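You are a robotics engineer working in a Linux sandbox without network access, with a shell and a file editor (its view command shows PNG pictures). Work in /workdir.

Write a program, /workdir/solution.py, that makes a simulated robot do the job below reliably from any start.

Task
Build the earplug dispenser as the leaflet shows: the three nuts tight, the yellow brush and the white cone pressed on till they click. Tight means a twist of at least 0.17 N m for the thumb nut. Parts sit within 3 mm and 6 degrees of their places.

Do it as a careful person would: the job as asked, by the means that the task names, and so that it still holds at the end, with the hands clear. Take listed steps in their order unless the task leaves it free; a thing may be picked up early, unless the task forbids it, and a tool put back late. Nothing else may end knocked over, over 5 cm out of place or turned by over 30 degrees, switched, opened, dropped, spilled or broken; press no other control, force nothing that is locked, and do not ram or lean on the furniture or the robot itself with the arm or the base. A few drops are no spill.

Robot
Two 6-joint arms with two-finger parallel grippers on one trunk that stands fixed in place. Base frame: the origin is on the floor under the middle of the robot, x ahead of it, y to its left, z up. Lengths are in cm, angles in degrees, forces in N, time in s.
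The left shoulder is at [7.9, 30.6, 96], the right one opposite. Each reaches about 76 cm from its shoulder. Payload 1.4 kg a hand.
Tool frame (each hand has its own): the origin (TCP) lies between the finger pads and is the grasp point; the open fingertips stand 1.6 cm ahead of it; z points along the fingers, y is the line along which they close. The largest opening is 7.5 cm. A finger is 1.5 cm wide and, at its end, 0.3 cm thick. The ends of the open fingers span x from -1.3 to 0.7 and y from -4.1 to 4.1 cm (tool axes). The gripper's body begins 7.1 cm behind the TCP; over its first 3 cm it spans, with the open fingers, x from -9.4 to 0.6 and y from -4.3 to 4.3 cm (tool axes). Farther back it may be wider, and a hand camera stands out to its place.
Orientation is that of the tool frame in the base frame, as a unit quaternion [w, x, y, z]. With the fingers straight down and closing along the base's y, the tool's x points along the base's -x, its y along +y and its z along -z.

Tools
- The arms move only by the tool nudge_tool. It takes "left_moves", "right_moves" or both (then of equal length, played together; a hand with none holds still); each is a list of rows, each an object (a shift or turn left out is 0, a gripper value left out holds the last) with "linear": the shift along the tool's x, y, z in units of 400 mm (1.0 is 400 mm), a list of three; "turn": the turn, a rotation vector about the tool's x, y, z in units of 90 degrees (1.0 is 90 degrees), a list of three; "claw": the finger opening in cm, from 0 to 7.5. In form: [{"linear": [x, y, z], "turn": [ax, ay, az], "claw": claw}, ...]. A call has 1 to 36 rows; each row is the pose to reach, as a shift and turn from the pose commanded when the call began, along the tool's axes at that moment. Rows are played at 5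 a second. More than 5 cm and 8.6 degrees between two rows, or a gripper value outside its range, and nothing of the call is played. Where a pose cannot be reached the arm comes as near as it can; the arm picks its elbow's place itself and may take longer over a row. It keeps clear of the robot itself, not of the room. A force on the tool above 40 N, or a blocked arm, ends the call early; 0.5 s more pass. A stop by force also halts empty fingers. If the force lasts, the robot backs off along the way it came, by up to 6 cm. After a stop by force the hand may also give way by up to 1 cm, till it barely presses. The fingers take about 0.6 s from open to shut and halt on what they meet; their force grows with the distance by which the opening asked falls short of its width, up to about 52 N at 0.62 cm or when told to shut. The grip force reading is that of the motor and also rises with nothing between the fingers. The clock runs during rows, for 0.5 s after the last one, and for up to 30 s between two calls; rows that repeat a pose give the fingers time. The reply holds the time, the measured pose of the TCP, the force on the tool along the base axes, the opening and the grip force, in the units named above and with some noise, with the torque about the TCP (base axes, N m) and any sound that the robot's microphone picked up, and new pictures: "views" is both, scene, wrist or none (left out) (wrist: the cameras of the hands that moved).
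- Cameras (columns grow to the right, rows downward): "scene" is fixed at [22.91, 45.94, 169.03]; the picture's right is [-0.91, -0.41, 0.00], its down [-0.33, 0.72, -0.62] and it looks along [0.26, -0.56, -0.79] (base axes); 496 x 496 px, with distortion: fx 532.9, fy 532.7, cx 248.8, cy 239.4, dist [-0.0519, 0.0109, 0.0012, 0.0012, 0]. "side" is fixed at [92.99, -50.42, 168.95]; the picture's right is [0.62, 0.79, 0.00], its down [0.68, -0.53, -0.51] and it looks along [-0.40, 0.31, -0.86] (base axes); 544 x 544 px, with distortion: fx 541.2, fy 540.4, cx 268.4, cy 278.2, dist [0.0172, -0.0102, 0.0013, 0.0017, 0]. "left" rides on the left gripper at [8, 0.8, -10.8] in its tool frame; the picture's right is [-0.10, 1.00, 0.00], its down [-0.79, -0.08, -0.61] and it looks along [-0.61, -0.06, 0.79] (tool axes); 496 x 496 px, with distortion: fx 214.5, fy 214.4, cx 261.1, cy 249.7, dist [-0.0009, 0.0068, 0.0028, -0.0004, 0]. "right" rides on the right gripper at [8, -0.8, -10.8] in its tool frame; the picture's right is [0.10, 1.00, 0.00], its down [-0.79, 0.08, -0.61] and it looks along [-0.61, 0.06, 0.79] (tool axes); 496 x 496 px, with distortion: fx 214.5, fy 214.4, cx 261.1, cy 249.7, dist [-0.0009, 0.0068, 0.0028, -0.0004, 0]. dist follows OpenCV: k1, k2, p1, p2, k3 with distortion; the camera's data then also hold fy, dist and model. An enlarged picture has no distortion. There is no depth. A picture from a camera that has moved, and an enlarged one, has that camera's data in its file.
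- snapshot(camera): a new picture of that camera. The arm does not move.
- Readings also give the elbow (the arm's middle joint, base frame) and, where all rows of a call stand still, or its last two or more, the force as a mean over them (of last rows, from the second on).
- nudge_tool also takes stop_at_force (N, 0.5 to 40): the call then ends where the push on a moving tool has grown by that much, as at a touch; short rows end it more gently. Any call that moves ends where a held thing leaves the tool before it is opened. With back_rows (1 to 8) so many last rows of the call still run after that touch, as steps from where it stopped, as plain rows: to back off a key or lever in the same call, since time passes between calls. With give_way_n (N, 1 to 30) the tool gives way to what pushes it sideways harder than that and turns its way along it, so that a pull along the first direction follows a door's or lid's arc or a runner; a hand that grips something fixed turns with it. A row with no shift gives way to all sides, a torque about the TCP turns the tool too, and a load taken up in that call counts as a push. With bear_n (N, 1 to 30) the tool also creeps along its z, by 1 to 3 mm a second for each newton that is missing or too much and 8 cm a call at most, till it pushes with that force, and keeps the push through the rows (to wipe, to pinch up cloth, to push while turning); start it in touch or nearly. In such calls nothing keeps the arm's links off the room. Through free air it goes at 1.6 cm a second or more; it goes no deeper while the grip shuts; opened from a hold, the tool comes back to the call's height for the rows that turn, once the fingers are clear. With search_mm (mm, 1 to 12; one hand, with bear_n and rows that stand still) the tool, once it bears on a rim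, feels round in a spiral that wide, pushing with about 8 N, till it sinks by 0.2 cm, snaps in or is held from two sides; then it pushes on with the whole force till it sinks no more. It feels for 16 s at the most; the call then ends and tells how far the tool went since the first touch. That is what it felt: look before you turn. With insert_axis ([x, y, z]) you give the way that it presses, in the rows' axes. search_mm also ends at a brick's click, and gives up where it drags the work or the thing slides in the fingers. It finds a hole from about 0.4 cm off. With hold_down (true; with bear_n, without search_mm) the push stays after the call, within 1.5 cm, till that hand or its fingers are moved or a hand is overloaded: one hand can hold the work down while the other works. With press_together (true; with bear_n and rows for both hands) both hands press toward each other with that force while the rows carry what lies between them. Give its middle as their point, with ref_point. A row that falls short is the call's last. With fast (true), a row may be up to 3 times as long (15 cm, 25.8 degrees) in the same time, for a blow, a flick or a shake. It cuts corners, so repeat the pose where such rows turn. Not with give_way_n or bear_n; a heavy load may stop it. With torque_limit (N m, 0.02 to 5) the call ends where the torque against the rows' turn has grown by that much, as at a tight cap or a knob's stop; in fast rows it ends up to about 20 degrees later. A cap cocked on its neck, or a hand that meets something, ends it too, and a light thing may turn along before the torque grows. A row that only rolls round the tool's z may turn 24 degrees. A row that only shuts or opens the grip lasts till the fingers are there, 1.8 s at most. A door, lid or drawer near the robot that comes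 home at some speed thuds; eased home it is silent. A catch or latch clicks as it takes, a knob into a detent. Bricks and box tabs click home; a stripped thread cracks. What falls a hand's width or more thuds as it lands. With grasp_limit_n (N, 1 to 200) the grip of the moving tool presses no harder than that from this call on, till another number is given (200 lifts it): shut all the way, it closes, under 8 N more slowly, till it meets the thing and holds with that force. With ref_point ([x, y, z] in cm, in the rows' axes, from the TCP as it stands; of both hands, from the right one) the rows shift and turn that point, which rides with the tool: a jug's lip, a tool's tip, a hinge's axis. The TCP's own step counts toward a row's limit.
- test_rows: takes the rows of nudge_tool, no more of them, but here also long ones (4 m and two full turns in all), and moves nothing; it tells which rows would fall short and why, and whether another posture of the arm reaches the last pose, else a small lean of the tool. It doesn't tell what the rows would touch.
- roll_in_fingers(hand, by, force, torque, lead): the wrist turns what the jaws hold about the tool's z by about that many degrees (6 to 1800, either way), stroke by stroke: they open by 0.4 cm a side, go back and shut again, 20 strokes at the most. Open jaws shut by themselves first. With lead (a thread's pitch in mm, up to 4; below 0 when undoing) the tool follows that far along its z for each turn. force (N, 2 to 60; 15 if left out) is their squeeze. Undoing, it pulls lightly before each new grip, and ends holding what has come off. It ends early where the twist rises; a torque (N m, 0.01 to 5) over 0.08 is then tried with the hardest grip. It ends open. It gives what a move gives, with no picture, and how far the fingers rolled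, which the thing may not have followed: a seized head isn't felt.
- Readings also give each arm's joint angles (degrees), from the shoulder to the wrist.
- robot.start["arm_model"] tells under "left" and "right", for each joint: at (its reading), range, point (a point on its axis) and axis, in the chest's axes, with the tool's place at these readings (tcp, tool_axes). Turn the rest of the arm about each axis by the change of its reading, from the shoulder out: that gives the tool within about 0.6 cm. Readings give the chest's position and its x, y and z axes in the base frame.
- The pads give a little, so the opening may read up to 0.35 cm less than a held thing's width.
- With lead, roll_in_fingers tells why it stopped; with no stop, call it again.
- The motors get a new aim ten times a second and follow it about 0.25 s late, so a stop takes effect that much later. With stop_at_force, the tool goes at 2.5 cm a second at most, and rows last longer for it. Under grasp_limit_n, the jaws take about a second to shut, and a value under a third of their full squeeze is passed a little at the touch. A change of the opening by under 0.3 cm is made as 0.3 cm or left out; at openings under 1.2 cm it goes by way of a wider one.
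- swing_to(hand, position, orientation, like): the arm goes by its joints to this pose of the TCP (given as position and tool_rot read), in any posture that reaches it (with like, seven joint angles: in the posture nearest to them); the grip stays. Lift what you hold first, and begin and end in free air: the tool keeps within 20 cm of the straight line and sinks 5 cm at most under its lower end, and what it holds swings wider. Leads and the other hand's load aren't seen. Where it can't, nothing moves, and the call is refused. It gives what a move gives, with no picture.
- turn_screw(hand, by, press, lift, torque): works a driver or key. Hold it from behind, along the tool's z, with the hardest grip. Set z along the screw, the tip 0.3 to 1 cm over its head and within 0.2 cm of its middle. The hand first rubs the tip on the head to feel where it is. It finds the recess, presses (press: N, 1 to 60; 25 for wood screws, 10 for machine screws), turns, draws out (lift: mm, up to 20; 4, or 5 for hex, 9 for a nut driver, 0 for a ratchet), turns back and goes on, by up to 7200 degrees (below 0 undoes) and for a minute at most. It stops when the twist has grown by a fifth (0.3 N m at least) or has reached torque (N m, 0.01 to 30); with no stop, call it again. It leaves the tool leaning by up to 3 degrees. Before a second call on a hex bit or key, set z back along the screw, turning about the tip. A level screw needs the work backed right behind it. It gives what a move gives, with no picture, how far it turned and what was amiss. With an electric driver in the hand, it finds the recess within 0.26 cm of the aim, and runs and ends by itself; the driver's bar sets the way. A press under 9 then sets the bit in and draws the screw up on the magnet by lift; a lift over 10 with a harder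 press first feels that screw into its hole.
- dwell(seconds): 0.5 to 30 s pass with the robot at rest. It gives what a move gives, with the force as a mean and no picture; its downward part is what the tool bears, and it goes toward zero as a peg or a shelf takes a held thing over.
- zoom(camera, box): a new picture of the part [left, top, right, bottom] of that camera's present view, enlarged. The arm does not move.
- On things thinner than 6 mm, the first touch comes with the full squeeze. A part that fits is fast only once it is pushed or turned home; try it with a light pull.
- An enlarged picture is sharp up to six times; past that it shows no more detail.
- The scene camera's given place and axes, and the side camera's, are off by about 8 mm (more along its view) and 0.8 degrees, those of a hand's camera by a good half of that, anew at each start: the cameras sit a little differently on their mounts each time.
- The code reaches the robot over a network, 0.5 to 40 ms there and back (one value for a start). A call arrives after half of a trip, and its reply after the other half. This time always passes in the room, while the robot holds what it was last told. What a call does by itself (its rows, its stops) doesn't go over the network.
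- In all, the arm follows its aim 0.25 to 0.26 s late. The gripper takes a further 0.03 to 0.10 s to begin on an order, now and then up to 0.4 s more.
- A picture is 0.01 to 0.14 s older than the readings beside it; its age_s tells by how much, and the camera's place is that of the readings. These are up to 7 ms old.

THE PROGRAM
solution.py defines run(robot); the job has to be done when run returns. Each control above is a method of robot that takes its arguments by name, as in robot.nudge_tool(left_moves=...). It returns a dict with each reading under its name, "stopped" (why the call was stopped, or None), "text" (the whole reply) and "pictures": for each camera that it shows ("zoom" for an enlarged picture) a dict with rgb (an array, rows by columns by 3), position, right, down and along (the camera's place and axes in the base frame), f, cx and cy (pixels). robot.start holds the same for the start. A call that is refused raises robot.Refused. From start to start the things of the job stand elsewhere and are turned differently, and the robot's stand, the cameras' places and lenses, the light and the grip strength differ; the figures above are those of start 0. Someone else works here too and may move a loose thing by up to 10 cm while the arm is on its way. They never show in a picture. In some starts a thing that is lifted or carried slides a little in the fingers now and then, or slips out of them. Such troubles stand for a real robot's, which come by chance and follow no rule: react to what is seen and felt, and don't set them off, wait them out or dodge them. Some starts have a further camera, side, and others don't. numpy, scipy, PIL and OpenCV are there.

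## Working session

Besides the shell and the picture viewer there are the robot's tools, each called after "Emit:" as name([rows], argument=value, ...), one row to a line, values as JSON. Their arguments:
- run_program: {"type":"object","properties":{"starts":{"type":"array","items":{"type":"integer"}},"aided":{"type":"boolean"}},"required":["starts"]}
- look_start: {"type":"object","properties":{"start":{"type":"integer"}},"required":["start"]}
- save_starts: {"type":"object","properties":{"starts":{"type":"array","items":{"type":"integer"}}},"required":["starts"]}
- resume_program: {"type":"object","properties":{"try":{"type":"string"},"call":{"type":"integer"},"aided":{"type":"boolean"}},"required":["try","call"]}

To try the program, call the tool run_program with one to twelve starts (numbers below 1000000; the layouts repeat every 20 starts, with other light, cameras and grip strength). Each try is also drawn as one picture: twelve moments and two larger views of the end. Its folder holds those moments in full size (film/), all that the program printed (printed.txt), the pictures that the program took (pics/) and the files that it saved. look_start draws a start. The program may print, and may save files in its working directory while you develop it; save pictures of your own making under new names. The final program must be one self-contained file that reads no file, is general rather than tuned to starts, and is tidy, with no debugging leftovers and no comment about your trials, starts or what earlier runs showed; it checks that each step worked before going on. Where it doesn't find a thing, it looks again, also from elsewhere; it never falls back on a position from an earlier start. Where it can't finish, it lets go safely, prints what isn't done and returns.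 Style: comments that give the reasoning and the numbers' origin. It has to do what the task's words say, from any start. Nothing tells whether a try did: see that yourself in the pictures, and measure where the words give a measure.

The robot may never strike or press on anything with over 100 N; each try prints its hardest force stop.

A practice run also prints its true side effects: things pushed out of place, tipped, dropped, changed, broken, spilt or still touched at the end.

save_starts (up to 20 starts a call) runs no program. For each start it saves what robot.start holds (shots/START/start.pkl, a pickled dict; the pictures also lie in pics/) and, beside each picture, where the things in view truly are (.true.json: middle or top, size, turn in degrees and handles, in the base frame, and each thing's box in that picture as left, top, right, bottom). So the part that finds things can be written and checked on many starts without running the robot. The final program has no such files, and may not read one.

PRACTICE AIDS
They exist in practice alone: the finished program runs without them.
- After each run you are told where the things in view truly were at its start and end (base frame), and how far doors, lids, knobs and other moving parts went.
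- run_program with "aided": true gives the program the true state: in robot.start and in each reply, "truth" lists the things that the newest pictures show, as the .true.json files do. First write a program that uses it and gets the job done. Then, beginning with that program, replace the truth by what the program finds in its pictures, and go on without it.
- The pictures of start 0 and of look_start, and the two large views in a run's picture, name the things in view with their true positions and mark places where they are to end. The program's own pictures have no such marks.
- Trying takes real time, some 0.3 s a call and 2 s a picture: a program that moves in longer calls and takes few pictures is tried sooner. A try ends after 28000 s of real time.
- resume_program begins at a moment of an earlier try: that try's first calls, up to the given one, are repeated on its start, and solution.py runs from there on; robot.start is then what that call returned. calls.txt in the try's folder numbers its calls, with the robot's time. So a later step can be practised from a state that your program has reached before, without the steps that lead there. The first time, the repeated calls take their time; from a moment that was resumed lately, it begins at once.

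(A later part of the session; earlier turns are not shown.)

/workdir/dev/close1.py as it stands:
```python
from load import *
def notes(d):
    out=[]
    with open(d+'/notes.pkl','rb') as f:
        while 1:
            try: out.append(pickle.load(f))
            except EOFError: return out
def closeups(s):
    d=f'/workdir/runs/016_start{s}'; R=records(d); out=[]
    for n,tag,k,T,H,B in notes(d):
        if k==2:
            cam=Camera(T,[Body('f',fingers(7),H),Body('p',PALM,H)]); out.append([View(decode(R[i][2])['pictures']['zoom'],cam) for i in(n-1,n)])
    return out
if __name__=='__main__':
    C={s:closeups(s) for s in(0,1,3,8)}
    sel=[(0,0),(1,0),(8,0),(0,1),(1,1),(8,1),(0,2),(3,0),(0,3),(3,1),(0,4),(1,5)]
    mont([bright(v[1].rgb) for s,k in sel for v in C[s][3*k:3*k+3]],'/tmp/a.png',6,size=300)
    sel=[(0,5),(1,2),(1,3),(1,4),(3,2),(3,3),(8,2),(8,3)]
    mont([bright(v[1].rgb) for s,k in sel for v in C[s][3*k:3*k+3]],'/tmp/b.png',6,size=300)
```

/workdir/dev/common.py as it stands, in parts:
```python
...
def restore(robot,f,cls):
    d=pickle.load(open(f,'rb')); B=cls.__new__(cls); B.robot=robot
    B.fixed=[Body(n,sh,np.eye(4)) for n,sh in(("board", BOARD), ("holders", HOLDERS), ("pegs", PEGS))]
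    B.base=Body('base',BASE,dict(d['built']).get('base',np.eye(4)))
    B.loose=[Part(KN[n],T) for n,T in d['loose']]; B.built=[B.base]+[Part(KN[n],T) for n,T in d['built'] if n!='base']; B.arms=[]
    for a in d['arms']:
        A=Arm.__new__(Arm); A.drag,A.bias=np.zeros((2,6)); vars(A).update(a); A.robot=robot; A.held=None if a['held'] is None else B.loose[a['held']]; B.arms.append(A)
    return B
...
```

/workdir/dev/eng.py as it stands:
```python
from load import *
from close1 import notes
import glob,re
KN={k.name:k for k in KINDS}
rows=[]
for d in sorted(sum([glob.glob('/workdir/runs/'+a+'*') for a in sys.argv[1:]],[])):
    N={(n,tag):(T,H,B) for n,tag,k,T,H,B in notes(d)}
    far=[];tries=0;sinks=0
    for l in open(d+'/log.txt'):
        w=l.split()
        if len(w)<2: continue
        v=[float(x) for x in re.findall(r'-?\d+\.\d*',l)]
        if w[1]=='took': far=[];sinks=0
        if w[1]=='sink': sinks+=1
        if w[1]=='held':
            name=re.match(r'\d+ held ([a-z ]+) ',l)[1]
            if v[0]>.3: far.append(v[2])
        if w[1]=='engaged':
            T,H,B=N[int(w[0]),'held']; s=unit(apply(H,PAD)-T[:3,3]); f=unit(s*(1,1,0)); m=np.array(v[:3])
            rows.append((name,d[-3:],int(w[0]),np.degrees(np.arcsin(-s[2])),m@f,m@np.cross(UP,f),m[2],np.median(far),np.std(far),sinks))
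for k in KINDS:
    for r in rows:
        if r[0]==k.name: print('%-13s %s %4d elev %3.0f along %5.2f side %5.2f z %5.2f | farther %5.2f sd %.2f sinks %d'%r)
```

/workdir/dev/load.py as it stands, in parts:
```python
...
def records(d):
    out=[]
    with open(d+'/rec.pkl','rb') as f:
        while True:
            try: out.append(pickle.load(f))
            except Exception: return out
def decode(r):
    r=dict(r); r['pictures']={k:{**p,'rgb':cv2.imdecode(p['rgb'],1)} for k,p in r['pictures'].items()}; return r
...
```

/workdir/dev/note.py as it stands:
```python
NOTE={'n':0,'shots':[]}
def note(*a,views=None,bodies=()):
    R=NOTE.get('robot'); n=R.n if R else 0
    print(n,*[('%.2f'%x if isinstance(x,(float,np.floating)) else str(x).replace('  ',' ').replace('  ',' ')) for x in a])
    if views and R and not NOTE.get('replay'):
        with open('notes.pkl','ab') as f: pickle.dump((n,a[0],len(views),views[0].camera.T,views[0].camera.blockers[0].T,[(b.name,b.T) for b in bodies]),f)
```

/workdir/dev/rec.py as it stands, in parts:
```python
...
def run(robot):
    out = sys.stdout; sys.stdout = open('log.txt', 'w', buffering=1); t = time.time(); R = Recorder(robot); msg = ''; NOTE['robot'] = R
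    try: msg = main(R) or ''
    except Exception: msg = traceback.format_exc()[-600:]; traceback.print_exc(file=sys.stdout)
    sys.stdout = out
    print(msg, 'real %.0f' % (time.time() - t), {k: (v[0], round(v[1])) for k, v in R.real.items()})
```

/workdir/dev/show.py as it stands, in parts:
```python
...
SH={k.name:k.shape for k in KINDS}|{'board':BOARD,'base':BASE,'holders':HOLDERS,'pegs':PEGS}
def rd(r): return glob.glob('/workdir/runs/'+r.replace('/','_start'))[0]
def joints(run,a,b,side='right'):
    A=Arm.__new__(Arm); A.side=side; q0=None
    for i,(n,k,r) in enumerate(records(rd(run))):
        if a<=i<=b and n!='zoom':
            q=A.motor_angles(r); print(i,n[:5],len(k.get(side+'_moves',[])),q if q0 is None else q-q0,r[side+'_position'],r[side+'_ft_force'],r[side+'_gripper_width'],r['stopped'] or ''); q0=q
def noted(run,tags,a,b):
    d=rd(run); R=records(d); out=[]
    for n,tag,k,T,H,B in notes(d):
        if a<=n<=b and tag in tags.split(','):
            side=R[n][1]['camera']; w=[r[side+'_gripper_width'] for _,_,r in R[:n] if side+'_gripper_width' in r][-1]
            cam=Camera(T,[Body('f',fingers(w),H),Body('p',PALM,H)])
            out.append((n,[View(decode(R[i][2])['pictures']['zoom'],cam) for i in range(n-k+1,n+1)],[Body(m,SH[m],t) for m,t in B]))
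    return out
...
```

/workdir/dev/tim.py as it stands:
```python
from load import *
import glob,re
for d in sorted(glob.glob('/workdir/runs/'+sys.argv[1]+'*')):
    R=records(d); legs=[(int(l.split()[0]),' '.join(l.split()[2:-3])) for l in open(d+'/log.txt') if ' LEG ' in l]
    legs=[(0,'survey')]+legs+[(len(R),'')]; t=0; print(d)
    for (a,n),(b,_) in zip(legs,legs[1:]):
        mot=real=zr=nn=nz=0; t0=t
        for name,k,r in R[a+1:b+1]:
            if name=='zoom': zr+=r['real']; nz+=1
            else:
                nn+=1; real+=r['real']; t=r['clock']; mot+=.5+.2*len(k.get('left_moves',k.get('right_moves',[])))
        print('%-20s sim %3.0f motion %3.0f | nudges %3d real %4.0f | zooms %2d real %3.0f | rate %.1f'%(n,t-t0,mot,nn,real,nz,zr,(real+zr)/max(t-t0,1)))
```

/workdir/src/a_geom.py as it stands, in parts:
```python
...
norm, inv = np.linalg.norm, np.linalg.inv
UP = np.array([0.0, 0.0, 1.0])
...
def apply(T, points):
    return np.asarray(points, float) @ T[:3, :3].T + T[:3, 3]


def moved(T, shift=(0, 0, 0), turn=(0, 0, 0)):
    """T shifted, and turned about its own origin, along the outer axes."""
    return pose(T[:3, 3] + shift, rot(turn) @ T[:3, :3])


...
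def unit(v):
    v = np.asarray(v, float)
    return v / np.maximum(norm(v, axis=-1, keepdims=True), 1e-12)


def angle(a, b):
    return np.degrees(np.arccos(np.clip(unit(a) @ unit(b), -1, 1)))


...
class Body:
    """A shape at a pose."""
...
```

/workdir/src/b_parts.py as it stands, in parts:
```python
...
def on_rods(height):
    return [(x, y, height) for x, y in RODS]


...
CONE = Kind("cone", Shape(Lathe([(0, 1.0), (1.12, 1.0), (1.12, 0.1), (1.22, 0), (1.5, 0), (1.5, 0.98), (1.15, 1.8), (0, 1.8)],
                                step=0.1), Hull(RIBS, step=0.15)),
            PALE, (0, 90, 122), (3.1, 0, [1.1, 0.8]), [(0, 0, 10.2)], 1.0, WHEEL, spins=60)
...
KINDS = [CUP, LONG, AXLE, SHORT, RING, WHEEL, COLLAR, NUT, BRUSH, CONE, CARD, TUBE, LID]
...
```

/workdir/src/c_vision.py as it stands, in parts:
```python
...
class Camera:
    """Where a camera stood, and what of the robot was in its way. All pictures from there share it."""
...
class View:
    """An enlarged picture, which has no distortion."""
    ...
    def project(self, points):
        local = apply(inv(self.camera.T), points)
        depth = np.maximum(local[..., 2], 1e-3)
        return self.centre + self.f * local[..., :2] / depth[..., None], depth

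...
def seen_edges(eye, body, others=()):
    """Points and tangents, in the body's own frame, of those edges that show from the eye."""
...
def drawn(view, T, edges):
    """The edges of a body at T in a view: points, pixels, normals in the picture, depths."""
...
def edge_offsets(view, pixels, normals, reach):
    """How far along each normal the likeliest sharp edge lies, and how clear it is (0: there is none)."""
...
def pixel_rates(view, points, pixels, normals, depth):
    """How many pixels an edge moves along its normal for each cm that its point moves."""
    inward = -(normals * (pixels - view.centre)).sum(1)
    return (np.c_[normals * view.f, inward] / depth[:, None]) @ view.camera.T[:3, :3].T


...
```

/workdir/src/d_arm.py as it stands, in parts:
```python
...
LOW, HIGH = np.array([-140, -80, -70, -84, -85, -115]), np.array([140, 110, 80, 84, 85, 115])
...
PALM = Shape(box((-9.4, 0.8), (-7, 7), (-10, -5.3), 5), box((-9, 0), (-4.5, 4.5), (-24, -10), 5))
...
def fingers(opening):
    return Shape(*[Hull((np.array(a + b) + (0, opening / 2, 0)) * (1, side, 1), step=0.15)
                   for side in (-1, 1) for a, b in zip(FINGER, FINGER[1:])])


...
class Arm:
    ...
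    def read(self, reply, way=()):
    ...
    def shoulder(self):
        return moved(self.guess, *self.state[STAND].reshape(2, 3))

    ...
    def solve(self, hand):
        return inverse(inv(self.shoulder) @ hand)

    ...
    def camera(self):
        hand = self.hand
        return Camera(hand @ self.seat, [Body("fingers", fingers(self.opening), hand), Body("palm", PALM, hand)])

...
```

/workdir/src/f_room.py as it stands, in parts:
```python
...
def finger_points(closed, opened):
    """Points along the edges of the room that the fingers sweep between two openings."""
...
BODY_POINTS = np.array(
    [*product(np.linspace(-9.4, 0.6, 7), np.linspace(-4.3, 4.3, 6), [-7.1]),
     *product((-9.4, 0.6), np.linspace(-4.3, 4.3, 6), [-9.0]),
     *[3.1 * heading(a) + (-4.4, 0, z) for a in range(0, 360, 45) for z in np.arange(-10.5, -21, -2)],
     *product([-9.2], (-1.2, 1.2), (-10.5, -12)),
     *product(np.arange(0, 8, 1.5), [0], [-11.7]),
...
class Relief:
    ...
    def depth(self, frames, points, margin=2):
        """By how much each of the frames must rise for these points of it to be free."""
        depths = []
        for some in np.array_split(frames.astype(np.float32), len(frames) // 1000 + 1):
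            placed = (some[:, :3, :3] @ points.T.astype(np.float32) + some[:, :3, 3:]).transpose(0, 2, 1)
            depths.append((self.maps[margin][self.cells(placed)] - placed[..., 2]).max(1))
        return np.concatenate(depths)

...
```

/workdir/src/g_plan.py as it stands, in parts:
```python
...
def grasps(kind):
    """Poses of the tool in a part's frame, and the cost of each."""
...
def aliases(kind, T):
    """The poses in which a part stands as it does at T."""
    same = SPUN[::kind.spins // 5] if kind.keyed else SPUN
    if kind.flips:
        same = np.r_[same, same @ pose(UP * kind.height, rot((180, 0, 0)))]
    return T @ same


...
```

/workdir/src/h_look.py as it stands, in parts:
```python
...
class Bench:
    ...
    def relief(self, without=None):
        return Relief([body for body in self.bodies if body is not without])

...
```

```bash
cd /workdir/dev
awk '$1>=692 && $1<=750' ../runs/026_start121/log.txt | grep -E "refit|LEG|TROU|look" | cut -c1-130 | head -40; python show.py 026/121 refit 692 745
```

```text
692 look right 0.48 0.49 1.70 [ 0.03 -0.09 -0.05 0.03 -0.02 0.01]
692 LEG brush right 12.61 False 1080.70
695 look right 0.63 0.63 1.31 [-0.01 0. 0.03 0.02 -0.02 -0.08]
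695 refit brush 0.61 [-20.06 -7.19 -0.47] 90.01
695 TROUBLE the brush can't be reached
696 LEG brush left 13.56 False 781.10
700 look left 0.60 0.59 3.75 [-0.16 -0.04 0. 0.06 0. 0.33]
700 refit brush 0.71 [-20.11 -7.1 -0.55] 90.01
704 look left 0.55 0.56 2.89 [ 0.17 0.11 -0.07 0.01 0.07 0.17]
704 refit brush 0.70 [-20.01 -7.11 -0.46] 90.02
714 look left 0.58 0.58 3.59 [ 0.08 0.17 0.11 -0.02 -0.29 0.42]
718 LEG brush right 7.49 True 1097.50
722 look right 0.56 0.51 2.47 [-0.05 0.01 -0.05 0.1 0.26 0.15]
722 refit brush 0.25 [-11.71 24.11 -0. ] 0.01
722 TROUBLE the brush is not where it was seen
726 look right 0.43 0.45 3.96 [ 0.1 -0.02 -0.08 0.02 -0.02 0.22]
729 look right 0.52 0.52 4.47 [ 0.07 0.06 -0.07 -0.21 -0.29 0.38]
729 LEG brush right 8.64 True 1165.90
732 look right 0.54 0.49 2.92 [ 0.06 -0.05 -0.06 0.14 0.16 -0.16]
732 refit brush 0.27 [-11.68 24.22 0.02] 0.01
732 TROUBLE the brush is not where it was seen
736 look right 0.43 0.45 2.68 [ 0.03 0.03 -0.04 0.08 -0.01 0.23]
739 look right 0.52 0.52 4.38 [ 0.08 0.05 -0.04 -0.19 -0.33 0.38]
739 LEG brush right 9.90 True 1183.20
742 look right 0.56 0.51 3.05 [ 0. -0.01 -0.1 0.13 0.23 0.03]
742 refit brush 0.26 [-11.68 24.21 0.02] 0.01
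742 TROUBLE the brush is not where it was seen
746 look right 0.44 0.46 2.33 [ 0.05 -0. -0.02 0.02 -0.07 0.19]
749 look right 0.53 0.53 3.96 [ 0.09 0. -0.05 -0.23 -0.29 0.28]
749 LEG brush right 10.47 True 1200.30
```

View /tmp/a.png

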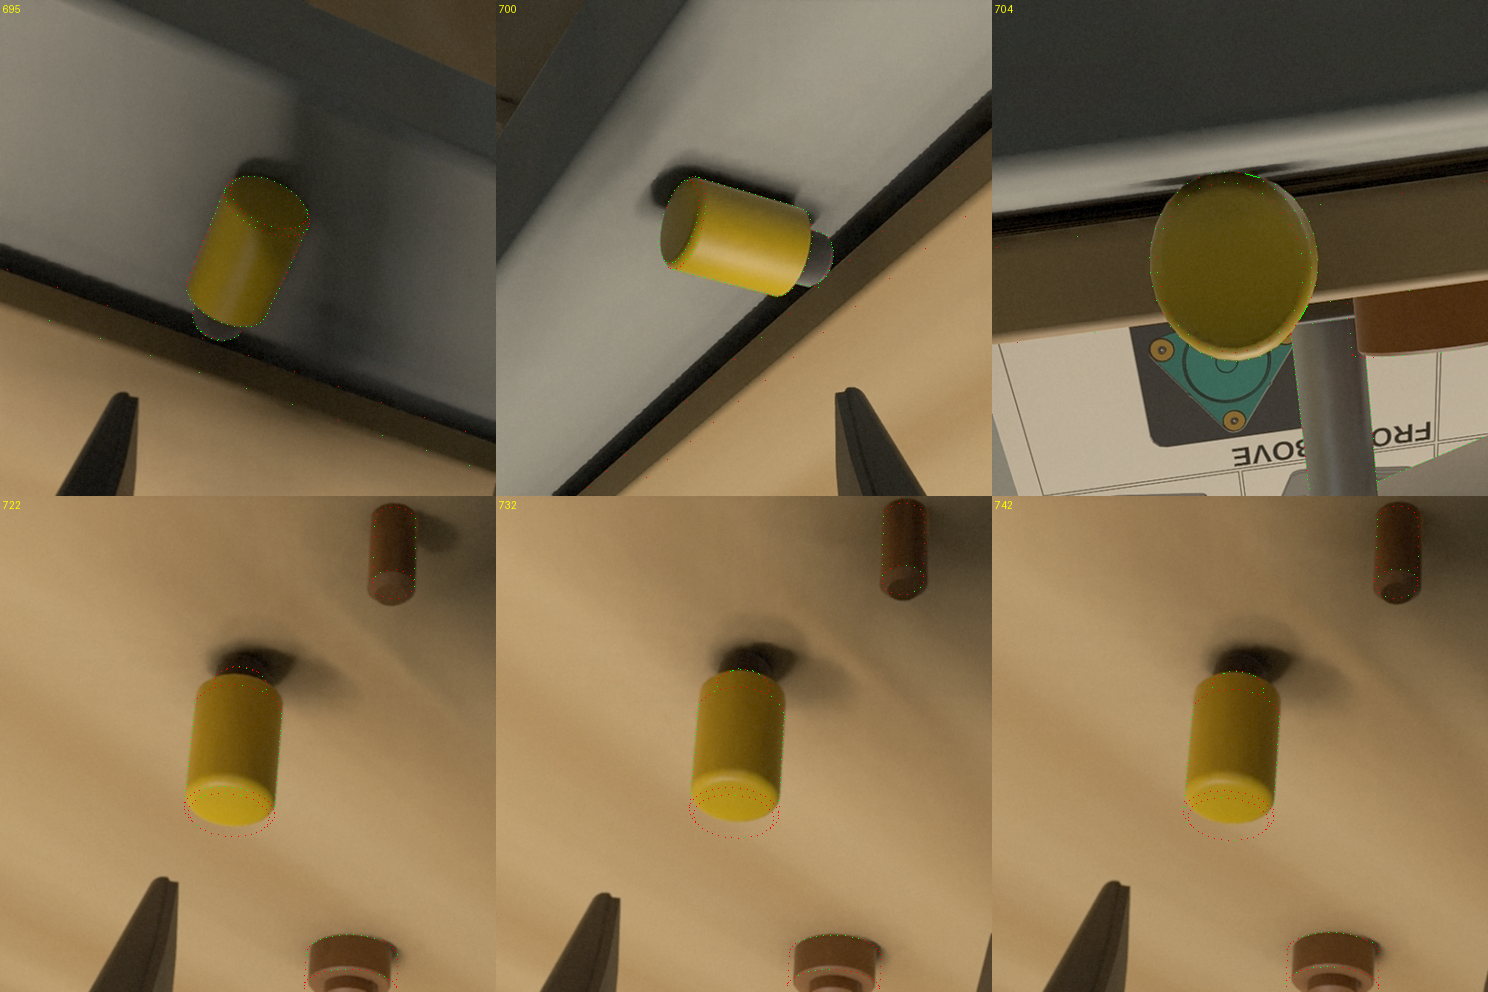

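```bash
cd /workdir/dev; cat t_plan.py; cat > ck.py <<'E'
from load import *
import time
exec(open('/workdir/dev/common.py').read())
def ck(run,n):
    import glob
    return restore(None,glob.glob('/workdir/runs/'+run.replace('/','_start'))[0]+'/ck_%d.pkl'%n,Job)
E
cat > s_.py <<'E'
from ck import *
B=ck('026/123',664); A=B.arms[0]; P=[p for p in B.loose if p.kind is CONE][0]; R=B.relief(P)
print(A.state[:12],A.shoulder[:3,3],P.T[:3,3])
tools=grasps(CONE)[0]; H=(aliases(CONE,P.T)@tools[:,None]).reshape(-1,4,4)
q,b=A.solve(H); left=np.minimum(q-LOW,HIGH-q).min(-1); m=(left>2)&(b<3); H,q,b=H[m],q[m],b[m]
d1=R.depth(H,finger_points(3.1,3.5),0); d2=R.depth(H,BODY_POINTS,1)
v=np.maximum.reduce([b+.2,(d1+.15)*3,(d2+.4)*2])
for k in np.argsort(v)[:8]: print(q[k].round(),'tilt %.0f'%angle(H[k][:3,2],-UP),'beyond %.2f fing %.2f body %.2f'%(b[k],d1[k],d2[k]),apply(H[k],(8.85,0,-10.1)))
E
python s_.py
```

```text
from load import *
import resource
def stand(s): return {3:(0,-5),15:(0,-5),16:(0,-5),6:(-15,-15),9:(-15,-15),18:(-15,-15)}.get(s%20,(0,0))
def origin(s): return np.array([61+stand(s)[0],-12+stand(s)[1],75.1])
K={k.name:k for k in KINDS}
class FA(Arm):
    def __init__(s,side,floor): s.side=side; s.guess=floor@pose(SHOULDERS[side]); s.state=FIRST_GUESS.copy(); s.held=None
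def fake(s):
    B=Bench.__new__(Bench); B.fixed=[Body(n,sh,np.eye(4)) for n,sh in(("board", BOARD), ("holders", HOLDERS), ("pegs", PEGS))]
    B.base=Body('base',BASE,np.eye(4)); B.built=[B.base]; B.loose=[Part(k,pose(p)) for k,p in LAID.items()]+[Part(K[n],T) for n,T in pickle.load(open('/workdir/dev/lay.pkl','rb'))[s]]
    B.arms=[FA(x,pose(-origin(s))) for x in('right','left')]; return B
def one(s):
    B=fake(s); o=f'{s}:'; t=time.time()
    for k in KINDS:
        o+=' |'+k.name[:2]
        for pl in k.places:
            o+=' '
            for i in range(4):
                L=plan(B,[p for p in B.loose if p.kind is k],np.array(pl))
                if i==0: o+='%.1f'%L.cost
                o+=L.arm.side[0].upper()+'%.0f>%.0f'%(angle((L.start@L.grasp)[:3,2],-UP),angle((L.goal@L.grasp)[:3,2],-UP))
                L.part.T=L.goal
                if L.last or not np.isfinite(L.cost): break
            L.part.T=pose(pl); B.loose.remove(L.part); B.built.append(L.part)
    print(o,'%.0fs %dM'%(time.time()-t,resource.getrusage(0).ru_maxrss//1000),flush=True)
if __name__=='__main__':
    from multiprocessing import Pool
    with Pool(2) as p: p.map(one,[int(a) for a in sys.argv[1:]] or range(20),1)
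[ 0.23 -0.46 -0.13  0.22 -1.23  0.32  0.14  0.58 -0.62 -1.68 -2.26 -0.18] [-56.   -12.66  20.77] [ 12.88 -25.82  -1.07]
[-11.  84. -58.  14.  -1.   1.] tilt 51 beyond 0.30 fing -0.61 body -0.34 [ -1.09 -22.86   0.35]
[-12.  84. -58.  14.   4.  -3.] tilt 51 beyond 0.34 fing -0.61 body -0.33 [ -1.3  -24.09   0.34]
[-10.  84. -58.  15.  -6.   4.] tilt 51 beyond 0.39 fing -0.61 body -0.35 [ -0.78 -21.65   0.35]
[-13.  84. -58.  15.   8.  -7.] tilt 51 beyond 0.50 fing -0.61 body -0.32 [ -1.39 -25.33   0.33]
[-10.  84. -58.  14.  -6.   4.] tilt 51 beyond 0.39 fing -0.31 body -0.05 [ -0.78 -21.65   0.05]
[-11.  84. -58.  14.  -1.   1.] tilt 51 beyond 0.30 fing -0.31 body -0.04 [ -1.1  -22.86   0.05]
[-12.  84. -58.  14.   4.  -3.] tilt 51 beyond 0.34 fing -0.31 body -0.03 [ -1.3  -24.09   0.04]
[-13.  84. -58.  15.   8.  -7.] tilt 51 beyond 0.50 fing -0.31 body -0.02 [ -1.4  -25.33   0.03]
```

```bash
cd /workdir/dev; cat dims.py; cat close1.py | head -20; cat dim3.py
```

```text
from load import *
from scipy.spatial import cKDTree
def fit_dims(views,build,P,keys,cams,reach,poses=None,freebody=(),cam_prior=(1,1),sig=.3,others=(),start=None):
    """one GN step on dimensions P[keys], cameras and free bodies. build(P)->list of Body"""
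    def mk(P):
        B=build(P)
        for b in B:
            if poses and b.name in poses: b.T=poses[b.name]
        return B
    B=mk(P); D=.002
    BP={k:mk({**P,k:P[k]+D}) for k in keys}
    dep={(k,i):not(np.array_equal(b.T,c.T) and all(np.array_equal(s.table,t.table) for s,t in zip(b.shape.solids,c.shape.solids))) for k in keys for i,(b,c) in enumerate(zip(B,BP[k]))}
    n=len(keys)+6*len(cams)+6*len(freebody); Js=[];O=[];W=[]
    for cam in {v.camera for v in views}:
        eye=cam.T[:3,3]
        for i,b in enumerate(B):
            if hasattr(cam,'only') and b.name not in cam.only: continue
            BB=[x for x in B if not hasattr(cam,'only') or x.name in cam.only]
            E=seen_edges(eye,b,BB+list(others)+getattr(cam,'others',[]))
            if not len(E): continue
            pert={}
            for k in keys:
                if dep[k,i]:
                    c=BP[k][i]; X=apply(c.T,c.shape.edges(apply(inv(c.T),eye))[:,0]); pert[k]=(cKDTree(X),X)
            for v in views:
                if v.camera is not cam: continue
                X,px,nr,d=drawn(v,b.T,E)
                if not len(X): continue
                o,c=edge_offsets(v,px,nr,reach); g=pixel_rates(v,X,px,nr,d); J=np.zeros((len(X),n))
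                for j,k in enumerate(keys):
                    if k in pert:
                        dd,ix=pert[k][0].query(X); J[:,j]=np.where(dd<5*D,((pert[k][1][ix]-X)*g).sum(1)/D,0)
                if cam in cams:
                    j=len(keys)+6*cams.index(cam); J[:,j:j+6]=-np.c_[g,np.radians(np.cross(X-eye,g))]
                if b.name in freebody:
                    j=len(keys)+6*len(cams)+6*freebody.index(b.name); J[:,j:j+6]=np.c_[g,np.radians(np.cross(X-b.T[:3,3],g))]
                Js.append(J);O.append(o);W.append(c/np.hypot(.4,.005*v.f/d)**2)
    J=np.concatenate(Js);O=np.concatenate(O);W=np.concatenate(W)
    pr=np.r_[[1/sig**2]*len(keys),([1/cam_prior[0]**2]*3+[1/cam_prior[1]**2]*3)*len(cams),([1]*3+[.01]*3)*len(freebody)]
    s=np.zeros(n)
    for wd in(1,.5,.35,.35):
        w=W/(1+((O-J@s)/max(wd*reach,1))**2)**2; H=J.T@(J*w[:,None])+np.diag(pr); s=np.linalg.solve(H,J.T@(w*O))
    for j,k in enumerate(keys): P[k]+=s[j]
    for j,c in enumerate(cams): c.T=moved(c.T,*s[len(keys)+6*j:][:6].reshape(2,3))
    for j,nm in enumerate(freebody): poses[nm]=moved(poses[nm],*s[len(keys)+6*len(cams)+6*j:][:6].reshape(2,3))
    return mk(P),np.mean(abs(O[W>0])<1),np.sqrt(np.diag(np.linalg.inv(H)))[:len(keys)]
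def coarse(view,bodies,reach,shrink,rolls=(0,),others=()):
    cam=view.camera; T0=cam.T; best=(-1,)
    E=[seen_edges(T0[:3,3],b,list(bodies)+list(others)) for b in bodies]
    for ro in rolls:
        cam.T=T0@pose(R=rot((0,0,ro)))
        d=[drawn(view,b.T,e) for b,e in zip(bodies,E)]
        s,sc=best_shift(view,np.concatenate([x[1] for x in d]),np.concatenate([x[2] for x in d]),reach,shrink)
        if sc>best[0]: best=(sc,cam.T@pose(R=rot(np.degrees([s[1]/view.f,-s[0]/view.f,0]))))
    cam.T=best[1]; return best[0]
from load import *
def notes(d):
    out=[]
    with open(d+'/notes.pkl','rb') as f:
        while 1:
            try: out.append(pickle.load(f))
            except EOFError: return out
def closeups(s):
    d=f'/workdir/runs/016_start{s}'; R=records(d); out=[]
    for n,tag,k,T,H,B in notes(d):
        if k==2:
            cam=Camera(T,[Body('f',fingers(7),H),Body('p',PALM,H)]); out.append([View(decode(R[i][2])['pictures']['zoom'],cam) for i in(n-1,n)])
    return out
if __name__=='__main__':
    C={s:closeups(s) for s in(0,1,3,8)}
    sel=[(0,0),(1,0),(8,0),(0,1),(1,1),(8,1),(0,2),(3,0),(0,3),(3,1),(0,4),(1,5)]
    mont([bright(v[1].rgb) for s,k in sel for v in C[s][3*k:3*k+3]],'/tmp/a.png',6,size=300)
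    sel=[(0,5),(1,2),(1,3),(1,4),(3,2),(3,3),(8,2),(8,3)]
    mont([bright(v[1].rgb) for s,k in sel for v in C[s][3*k:3*k+3]],'/tmp/b.png',6,size=300)
from bundle import *
from show import noted,SH
def collect(runs,name,tags='held,refit'):
    items=[]
    for run in runs:
        d=glob.glob('/workdir/runs/'+run.replace('/','_start'))[0]
        ns={int(l.split()[0]) for l in open(d+'/log.txt') if any(f' {t} {name} ' in l for t in tags.split(','))}
        for n,V,B in noted(run,tags,0,9999):
            if n in ns:
                v=V[-1]; c=[b for b in B if b.name==name]; b=min(c,key=lambda b:norm(v.project(b.T[:3,3])[0]-248))
                if len(drawn(v,b.T,seen_edges(v.camera.T[:3,3],b,B+v.camera.blockers))[0])>30: items.append(([(v,b)],Free([b],doubt(.08,3)),[x for x in B if x is not b]))
    return items
def go(name,f,P,runs,fixed=(),tags='held,refit',drop=()):
    items=[i for k,i in enumerate(collect(runs,name,tags)) if k not in drop]
    bundle(items,lambda p:{name:f(p)},P,[k for k in P if k not in fixed],(8,6,5,4,3,3,2,2))
    print([round(fit(p,F,o,(3,2,2))[0],2) for p,F,o in items])
    mont([overlay(v,[b],o+v.camera.blockers) for ((v,b),),_,o in items][:12],'/tmp/a.png',4,size=400)
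if __name__=='__main__':
    def nut(p): return Shape(Lathe([(p['b'],p['c']),(p['b']+p['c'],0),(p['s']-p['d'],0),(p['s'],p['d']),(p['s'],p['z1']),(p['r'],p['z1']),(p['r'],p['z2']),(p['b'],p['z2'])],step=.1))
    go('thumb nut',nut,dict(b=.31,c=.06,d=.05,s=.74,z1=.56,r=1.2,z2=1.58),['021/8','020/8','018/8'])
```

```bash
cd /workdir/dev; grep -h took ../runs/026*/log.txt | awk '{print $3,$4,$5,$6}' | sort | awk '{printf "%s; ",$0}' | cut -c1-1500; echo; cat > s_.py <<'E'
from show import *
import re
for run in('026/120','026/121','026/123'):
    L=open(rd(run)+'/log.txt').read()
    ns={int(m[1]):m[2] for m in re.finditer(r'(?m)^(\d+) (confirm|held|refit) thumb nut',L)}
    eng={int(m[1]) for m in re.finditer(r'(?m)^(\d+) engaged',L)}
    for n,V,B in noted(run,'confirm,held,refit',min(ns),max(ns)):
        if n not in ns or (ns[n]=='held' and n not in eng): continue
        v=V[-1]; b=min([b for b in B if b.name=='thumb nut'],key=lambda b:norm(v.project(b.T[:3,3])[0]-248))
        base=[x for x in B if x.name=='base'][0]
        rods=np.r_[apply(base.T,on_rods(0)),[(-16.2,-23.5,0)]]; mid=apply(b.T,(0,0,.5)); rod=rods[norm(rods[:,:2]-mid[:2],axis=1).argmin()]
        if norm(rod[:2]-mid[:2])>.6: continue
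        eye=v.camera.T[:3,3]; s=unit(mid-eye); f=unit(s*(1,1,0))
        if s[2]<-.8: continue
        b.T=moved(b.T,s*((rod-mid)@f)/(s@f))
        E=seen_edges(eye,b,B+v.camera.blockers); E=E[abs(E[:,1,2])>.9]; out=[]
        for r in(.74,1.2):
            e=E[abs(norm(E[:,0,:2],axis=1)-r)<.02]
            if not len(e): out.append(np.nan); continue
            X,px,nr,d=drawn(v,b.T,e); o,c=edge_offsets(v,px,nr,5); g=pixel_rates(v,X,px,nr,d); w=unit((X-mid)*(1,1,0)); dr=o/(g*w).sum(1); sd=w@np.cross(UP,f)>0
            out.append(r+np.mean([np.median(dr[(c>0)&m]) if ((c>0)&m).any() else np.nan for m in(sd,~sd)]))
        print(run,n,ns[n],'dist %.1f'%norm(mid-eye),'neck %.3f head %.3f'%tuple(out))
E
timeout 500 python s_.py 2>/dev/null
```

```text
axle plate right 1.07; axle plate right 1.08; axle plate right 1.08; axle plate right 1.08; brush left 1.15 54.10; brush right 1.13 53.70; brush right 1.14 52.10; brush right 1.16 53.20; card left 0.21 53.80; card left 0.22 51.40; collar plate right 0.27; collar plate right 0.30; collar plate right 0.32; cone right 2.88 52.10; cone right 2.89 51.50; cone right 2.90 54.20; cup right 4.61 12.90; cup right 4.62 13.40; cup right 4.67 13.50; cup right 4.68 12.60; glide ring right 0.00; glide ring right 2.42; glide ring right 2.44; glide ring right 2.46; lid right 2.05 52.40; lid right 2.06 54.00; long sleeve left 1.46; long sleeve left 1.46; long sleeve left 1.47; long sleeve left 1.47; long sleeve left 1.48; long sleeve left 1.48; long sleeve right 1.44; long sleeve right 1.46; long sleeve right 1.46; long sleeve right 1.46; long sleeve right 1.46; long sleeve right 1.46; long sleeve right 1.46; long sleeve right 1.47; long sleeve right 1.47; long sleeve right 1.49; short sleeve right 0.00; short sleeve right 1.46; short sleeve right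 1.46; short sleeve right 1.46; short sleeve right 1.46; short sleeve right 1.46; short sleeve right 1.46; short sleeve right 1.46; short sleeve right 1.47; short sleeve right 1.47; short sleeve right 1.47; short sleeve right 1.48; thumb nut right 2.24; thumb nut right 2.25; thumb nut right 2.25; thumb nut right 2.25; thumb nut right 2.26; thumb nut right 2.26; thumb nut right 2.26; thumb nut right 2.27; thumb nut right 2.27; thumb nut right 2.27; tub

026/120 547 refit dist 13.3 neck 0.753 head 1.211
026/120 600 held dist 12.8 neck 0.749 head 1.213
026/120 627 held dist 12.8 neck 0.756 head nan
026/120 720 held dist 12.6 neck nan head nan
026/120 725 confirm dist 12.5 neck nan head 1.227
026/120 731 refit dist 13.2 neck 0.757 head 1.219
026/120 755 held dist 12.7 neck 0.751 head 1.222
026/120 777 held dist 12.7 neck 0.762 head 1.219
026/120 782 confirm dist 12.9 neck 0.750 head 1.198
026/120 814 held dist 23.7 neck 0.746 head nan
026/120 819 confirm dist 14.6 neck nan head 1.214
026/121 542 refit dist 15.5 neck 0.756 head 1.208
026/121 593 held dist 14.6 neck 0.742 head nan
026/121 598 confirm dist 15.3 neck 0.759 head 1.221
026/121 629 held dist 14.9 neck 0.752 head nan
026/121 636 confirm dist 16.1 neck 0.753 head 1.225
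026/121 687 held dist 14.7 neck 0.758 head nan
026/121 692 confirm dist 15.7 neck 0.754 head 1.222
026/123 487 refit dist 14.9 neck 0.752 head 1.208
026/123 533 held dist 14.3 neck nan head nan
026/123 538 confirm dist 14.9 neck 0.753 head 1.218
026/123 568 held dist 14.8 neck 0.756 head 1.223
026/123 573 confirm dist 16.1 neck nan head 1.214
```

```bash
cd /workdir/dev; cat > appar.py <<'E'
from show import *
import re,collections,warnings; warnings.simplefilter('ignore')
KN={k.name:k for k in KINDS}; S=collections.defaultdict(list)
RAD={'long sleeve':[.8],'short sleeve':[.8],'glide ring':[1.3],'brush':[.39,.65],'cone':[1.5],'wheel':[1.095],'axle plate':[.59],'lid':[1.1],'tube':[4.],'collar plate':[4.39]}
KNOWN=np.array([(-7,32.5,0),(-10.5,-23.5,0),(-10.5,-13.5,0),(-6,-32.5,0),(4,32,0),(0,19,0),(0,-18.5,0)])
for run in('026/120','026/121','026/123','026/126'):
    L=open(rd(run)+'/log.txt').read()
    ns={int(m[1]):(m[2],m[3]) for m in re.finditer(r'(?m)^(\d+) (confirm|held|refit) ([a-z ]+) ',L)}
    eng={int(m[1]) for m in re.finditer(r'(?m)^(\d+) engaged',L)}
    d=rd(run); R=records(d)
    for n,tag,k,T,H,B in notes(d):
        if n not in ns or tag!=ns[n][0] or (tag=='held' and n not in eng) or ns[n][1] not in RAD: continue
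        name=ns[n][1]; side=R[n][1]['camera']; w=[r[side+'_gripper_width'] for _,_,r in R[:n] if side+'_gripper_width' in r][-1]
        v=View(decode(R[n][2])['pictures']['zoom'],Camera(T,[Body('f',fingers(w),H),Body('p',PALM,H)])); B=[Body(m,SH[m],t) for m,t in B]
        b=min([b for b in B if b.name==name],key=lambda b:norm(v.project(b.T[:3,3])[0]-248))
        base=[x for x in B if x.name=='base'][0]
        rods=np.r_[apply(base.T,KN[name].places),KNOWN]; mid=apply(b.T,KN[name].middle); rod=rods[norm(rods[:,:2]-mid[:2],axis=1).argmin()]
        if norm(rod[:2]-mid[:2])>.4: continue
        eye=v.camera.T[:3,3]; s=unit(mid-eye); f=unit(s*(1,1,0))
        if s[2]<-.8: continue
        b.T=moved(b.T,s*((rod-mid)@f)/(s@f))
        E=seen_edges(eye,b,B+v.camera.blockers); E=E[abs(E[:,1,2])>.99]
        for r in RAD[name]:
            e=E[abs(norm(E[:,0,:2],axis=1)-r)<.02]
            if not len(e): continue
            X,px,nr,dd=drawn(v,b.T,e)
            if not len(X): continue
            o,c=edge_offsets(v,px,nr,5); g=pixel_rates(v,X,px,nr,dd); w=unit((X-mid)*(1,1,0)); dr=o/(g*w).sum(1); sd=w@np.cross(UP,f)>0
            x=r+np.mean([np.median(dr[(c>0)&m]) for m in(sd,~sd)])
            if np.isfinite(x): S[name,r,tag].append(x)
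for k in sorted(S): print(k,len(S[k]),'%.3f sd %.3f'%(np.median(S[k]),np.std(S[k])))
E
timeout 550 python appar.py
```

```text
('axle plate', 0.59, 'confirm') 3 0.589 sd 0.003
('axle plate', 0.59, 'refit') 7 0.590 sd 0.002
('brush', 0.65, 'confirm') 3 0.660 sd 0.005
('brush', 0.65, 'held') 1 0.648 sd 0.000
('collar plate', 4.39, 'confirm') 3 4.367 sd 0.006
('collar plate', 4.39, 'refit') 6 4.362 sd 0.013
('cone', 1.5, 'confirm') 2 1.517 sd 0.003
('cone', 1.5, 'held') 1 1.530 sd 0.000
('glide ring', 1.3, 'confirm') 3 1.300 sd 0.004
('glide ring', 1.3, 'held') 3 1.310 sd 0.005
('glide ring', 1.3, 'refit') 8 1.294 sd 0.006
('lid', 1.1, 'confirm') 2 1.085 sd 0.001
('lid', 1.1, 'held') 2 1.106 sd 0.002
('lid', 1.1, 'refit') 2 1.087 sd 0.000
('long sleeve', 0.8, 'confirm') 11 0.800 sd 0.003
('long sleeve', 0.8, 'held') 12 0.803 sd 0.003
('short sleeve', 0.8, 'confirm') 11 0.793 sd 0.003
('short sleeve', 0.8, 'held') 12 0.799 sd 0.005
('short sleeve', 0.8, 'refit') 4 0.796 sd 0.003
('tube', 4.0, 'confirm') 2 3.996 sd 0.002
('tube', 4.0, 'held') 2 4.018 sd 0.001
('wheel', 1.095, 'confirm') 3 1.088 sd 0.004
('wheel', 1.095, 'held') 3 1.090 sd 0.004
('wheel', 1.095, 'refit') 6 1.085 sd 0.005
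```

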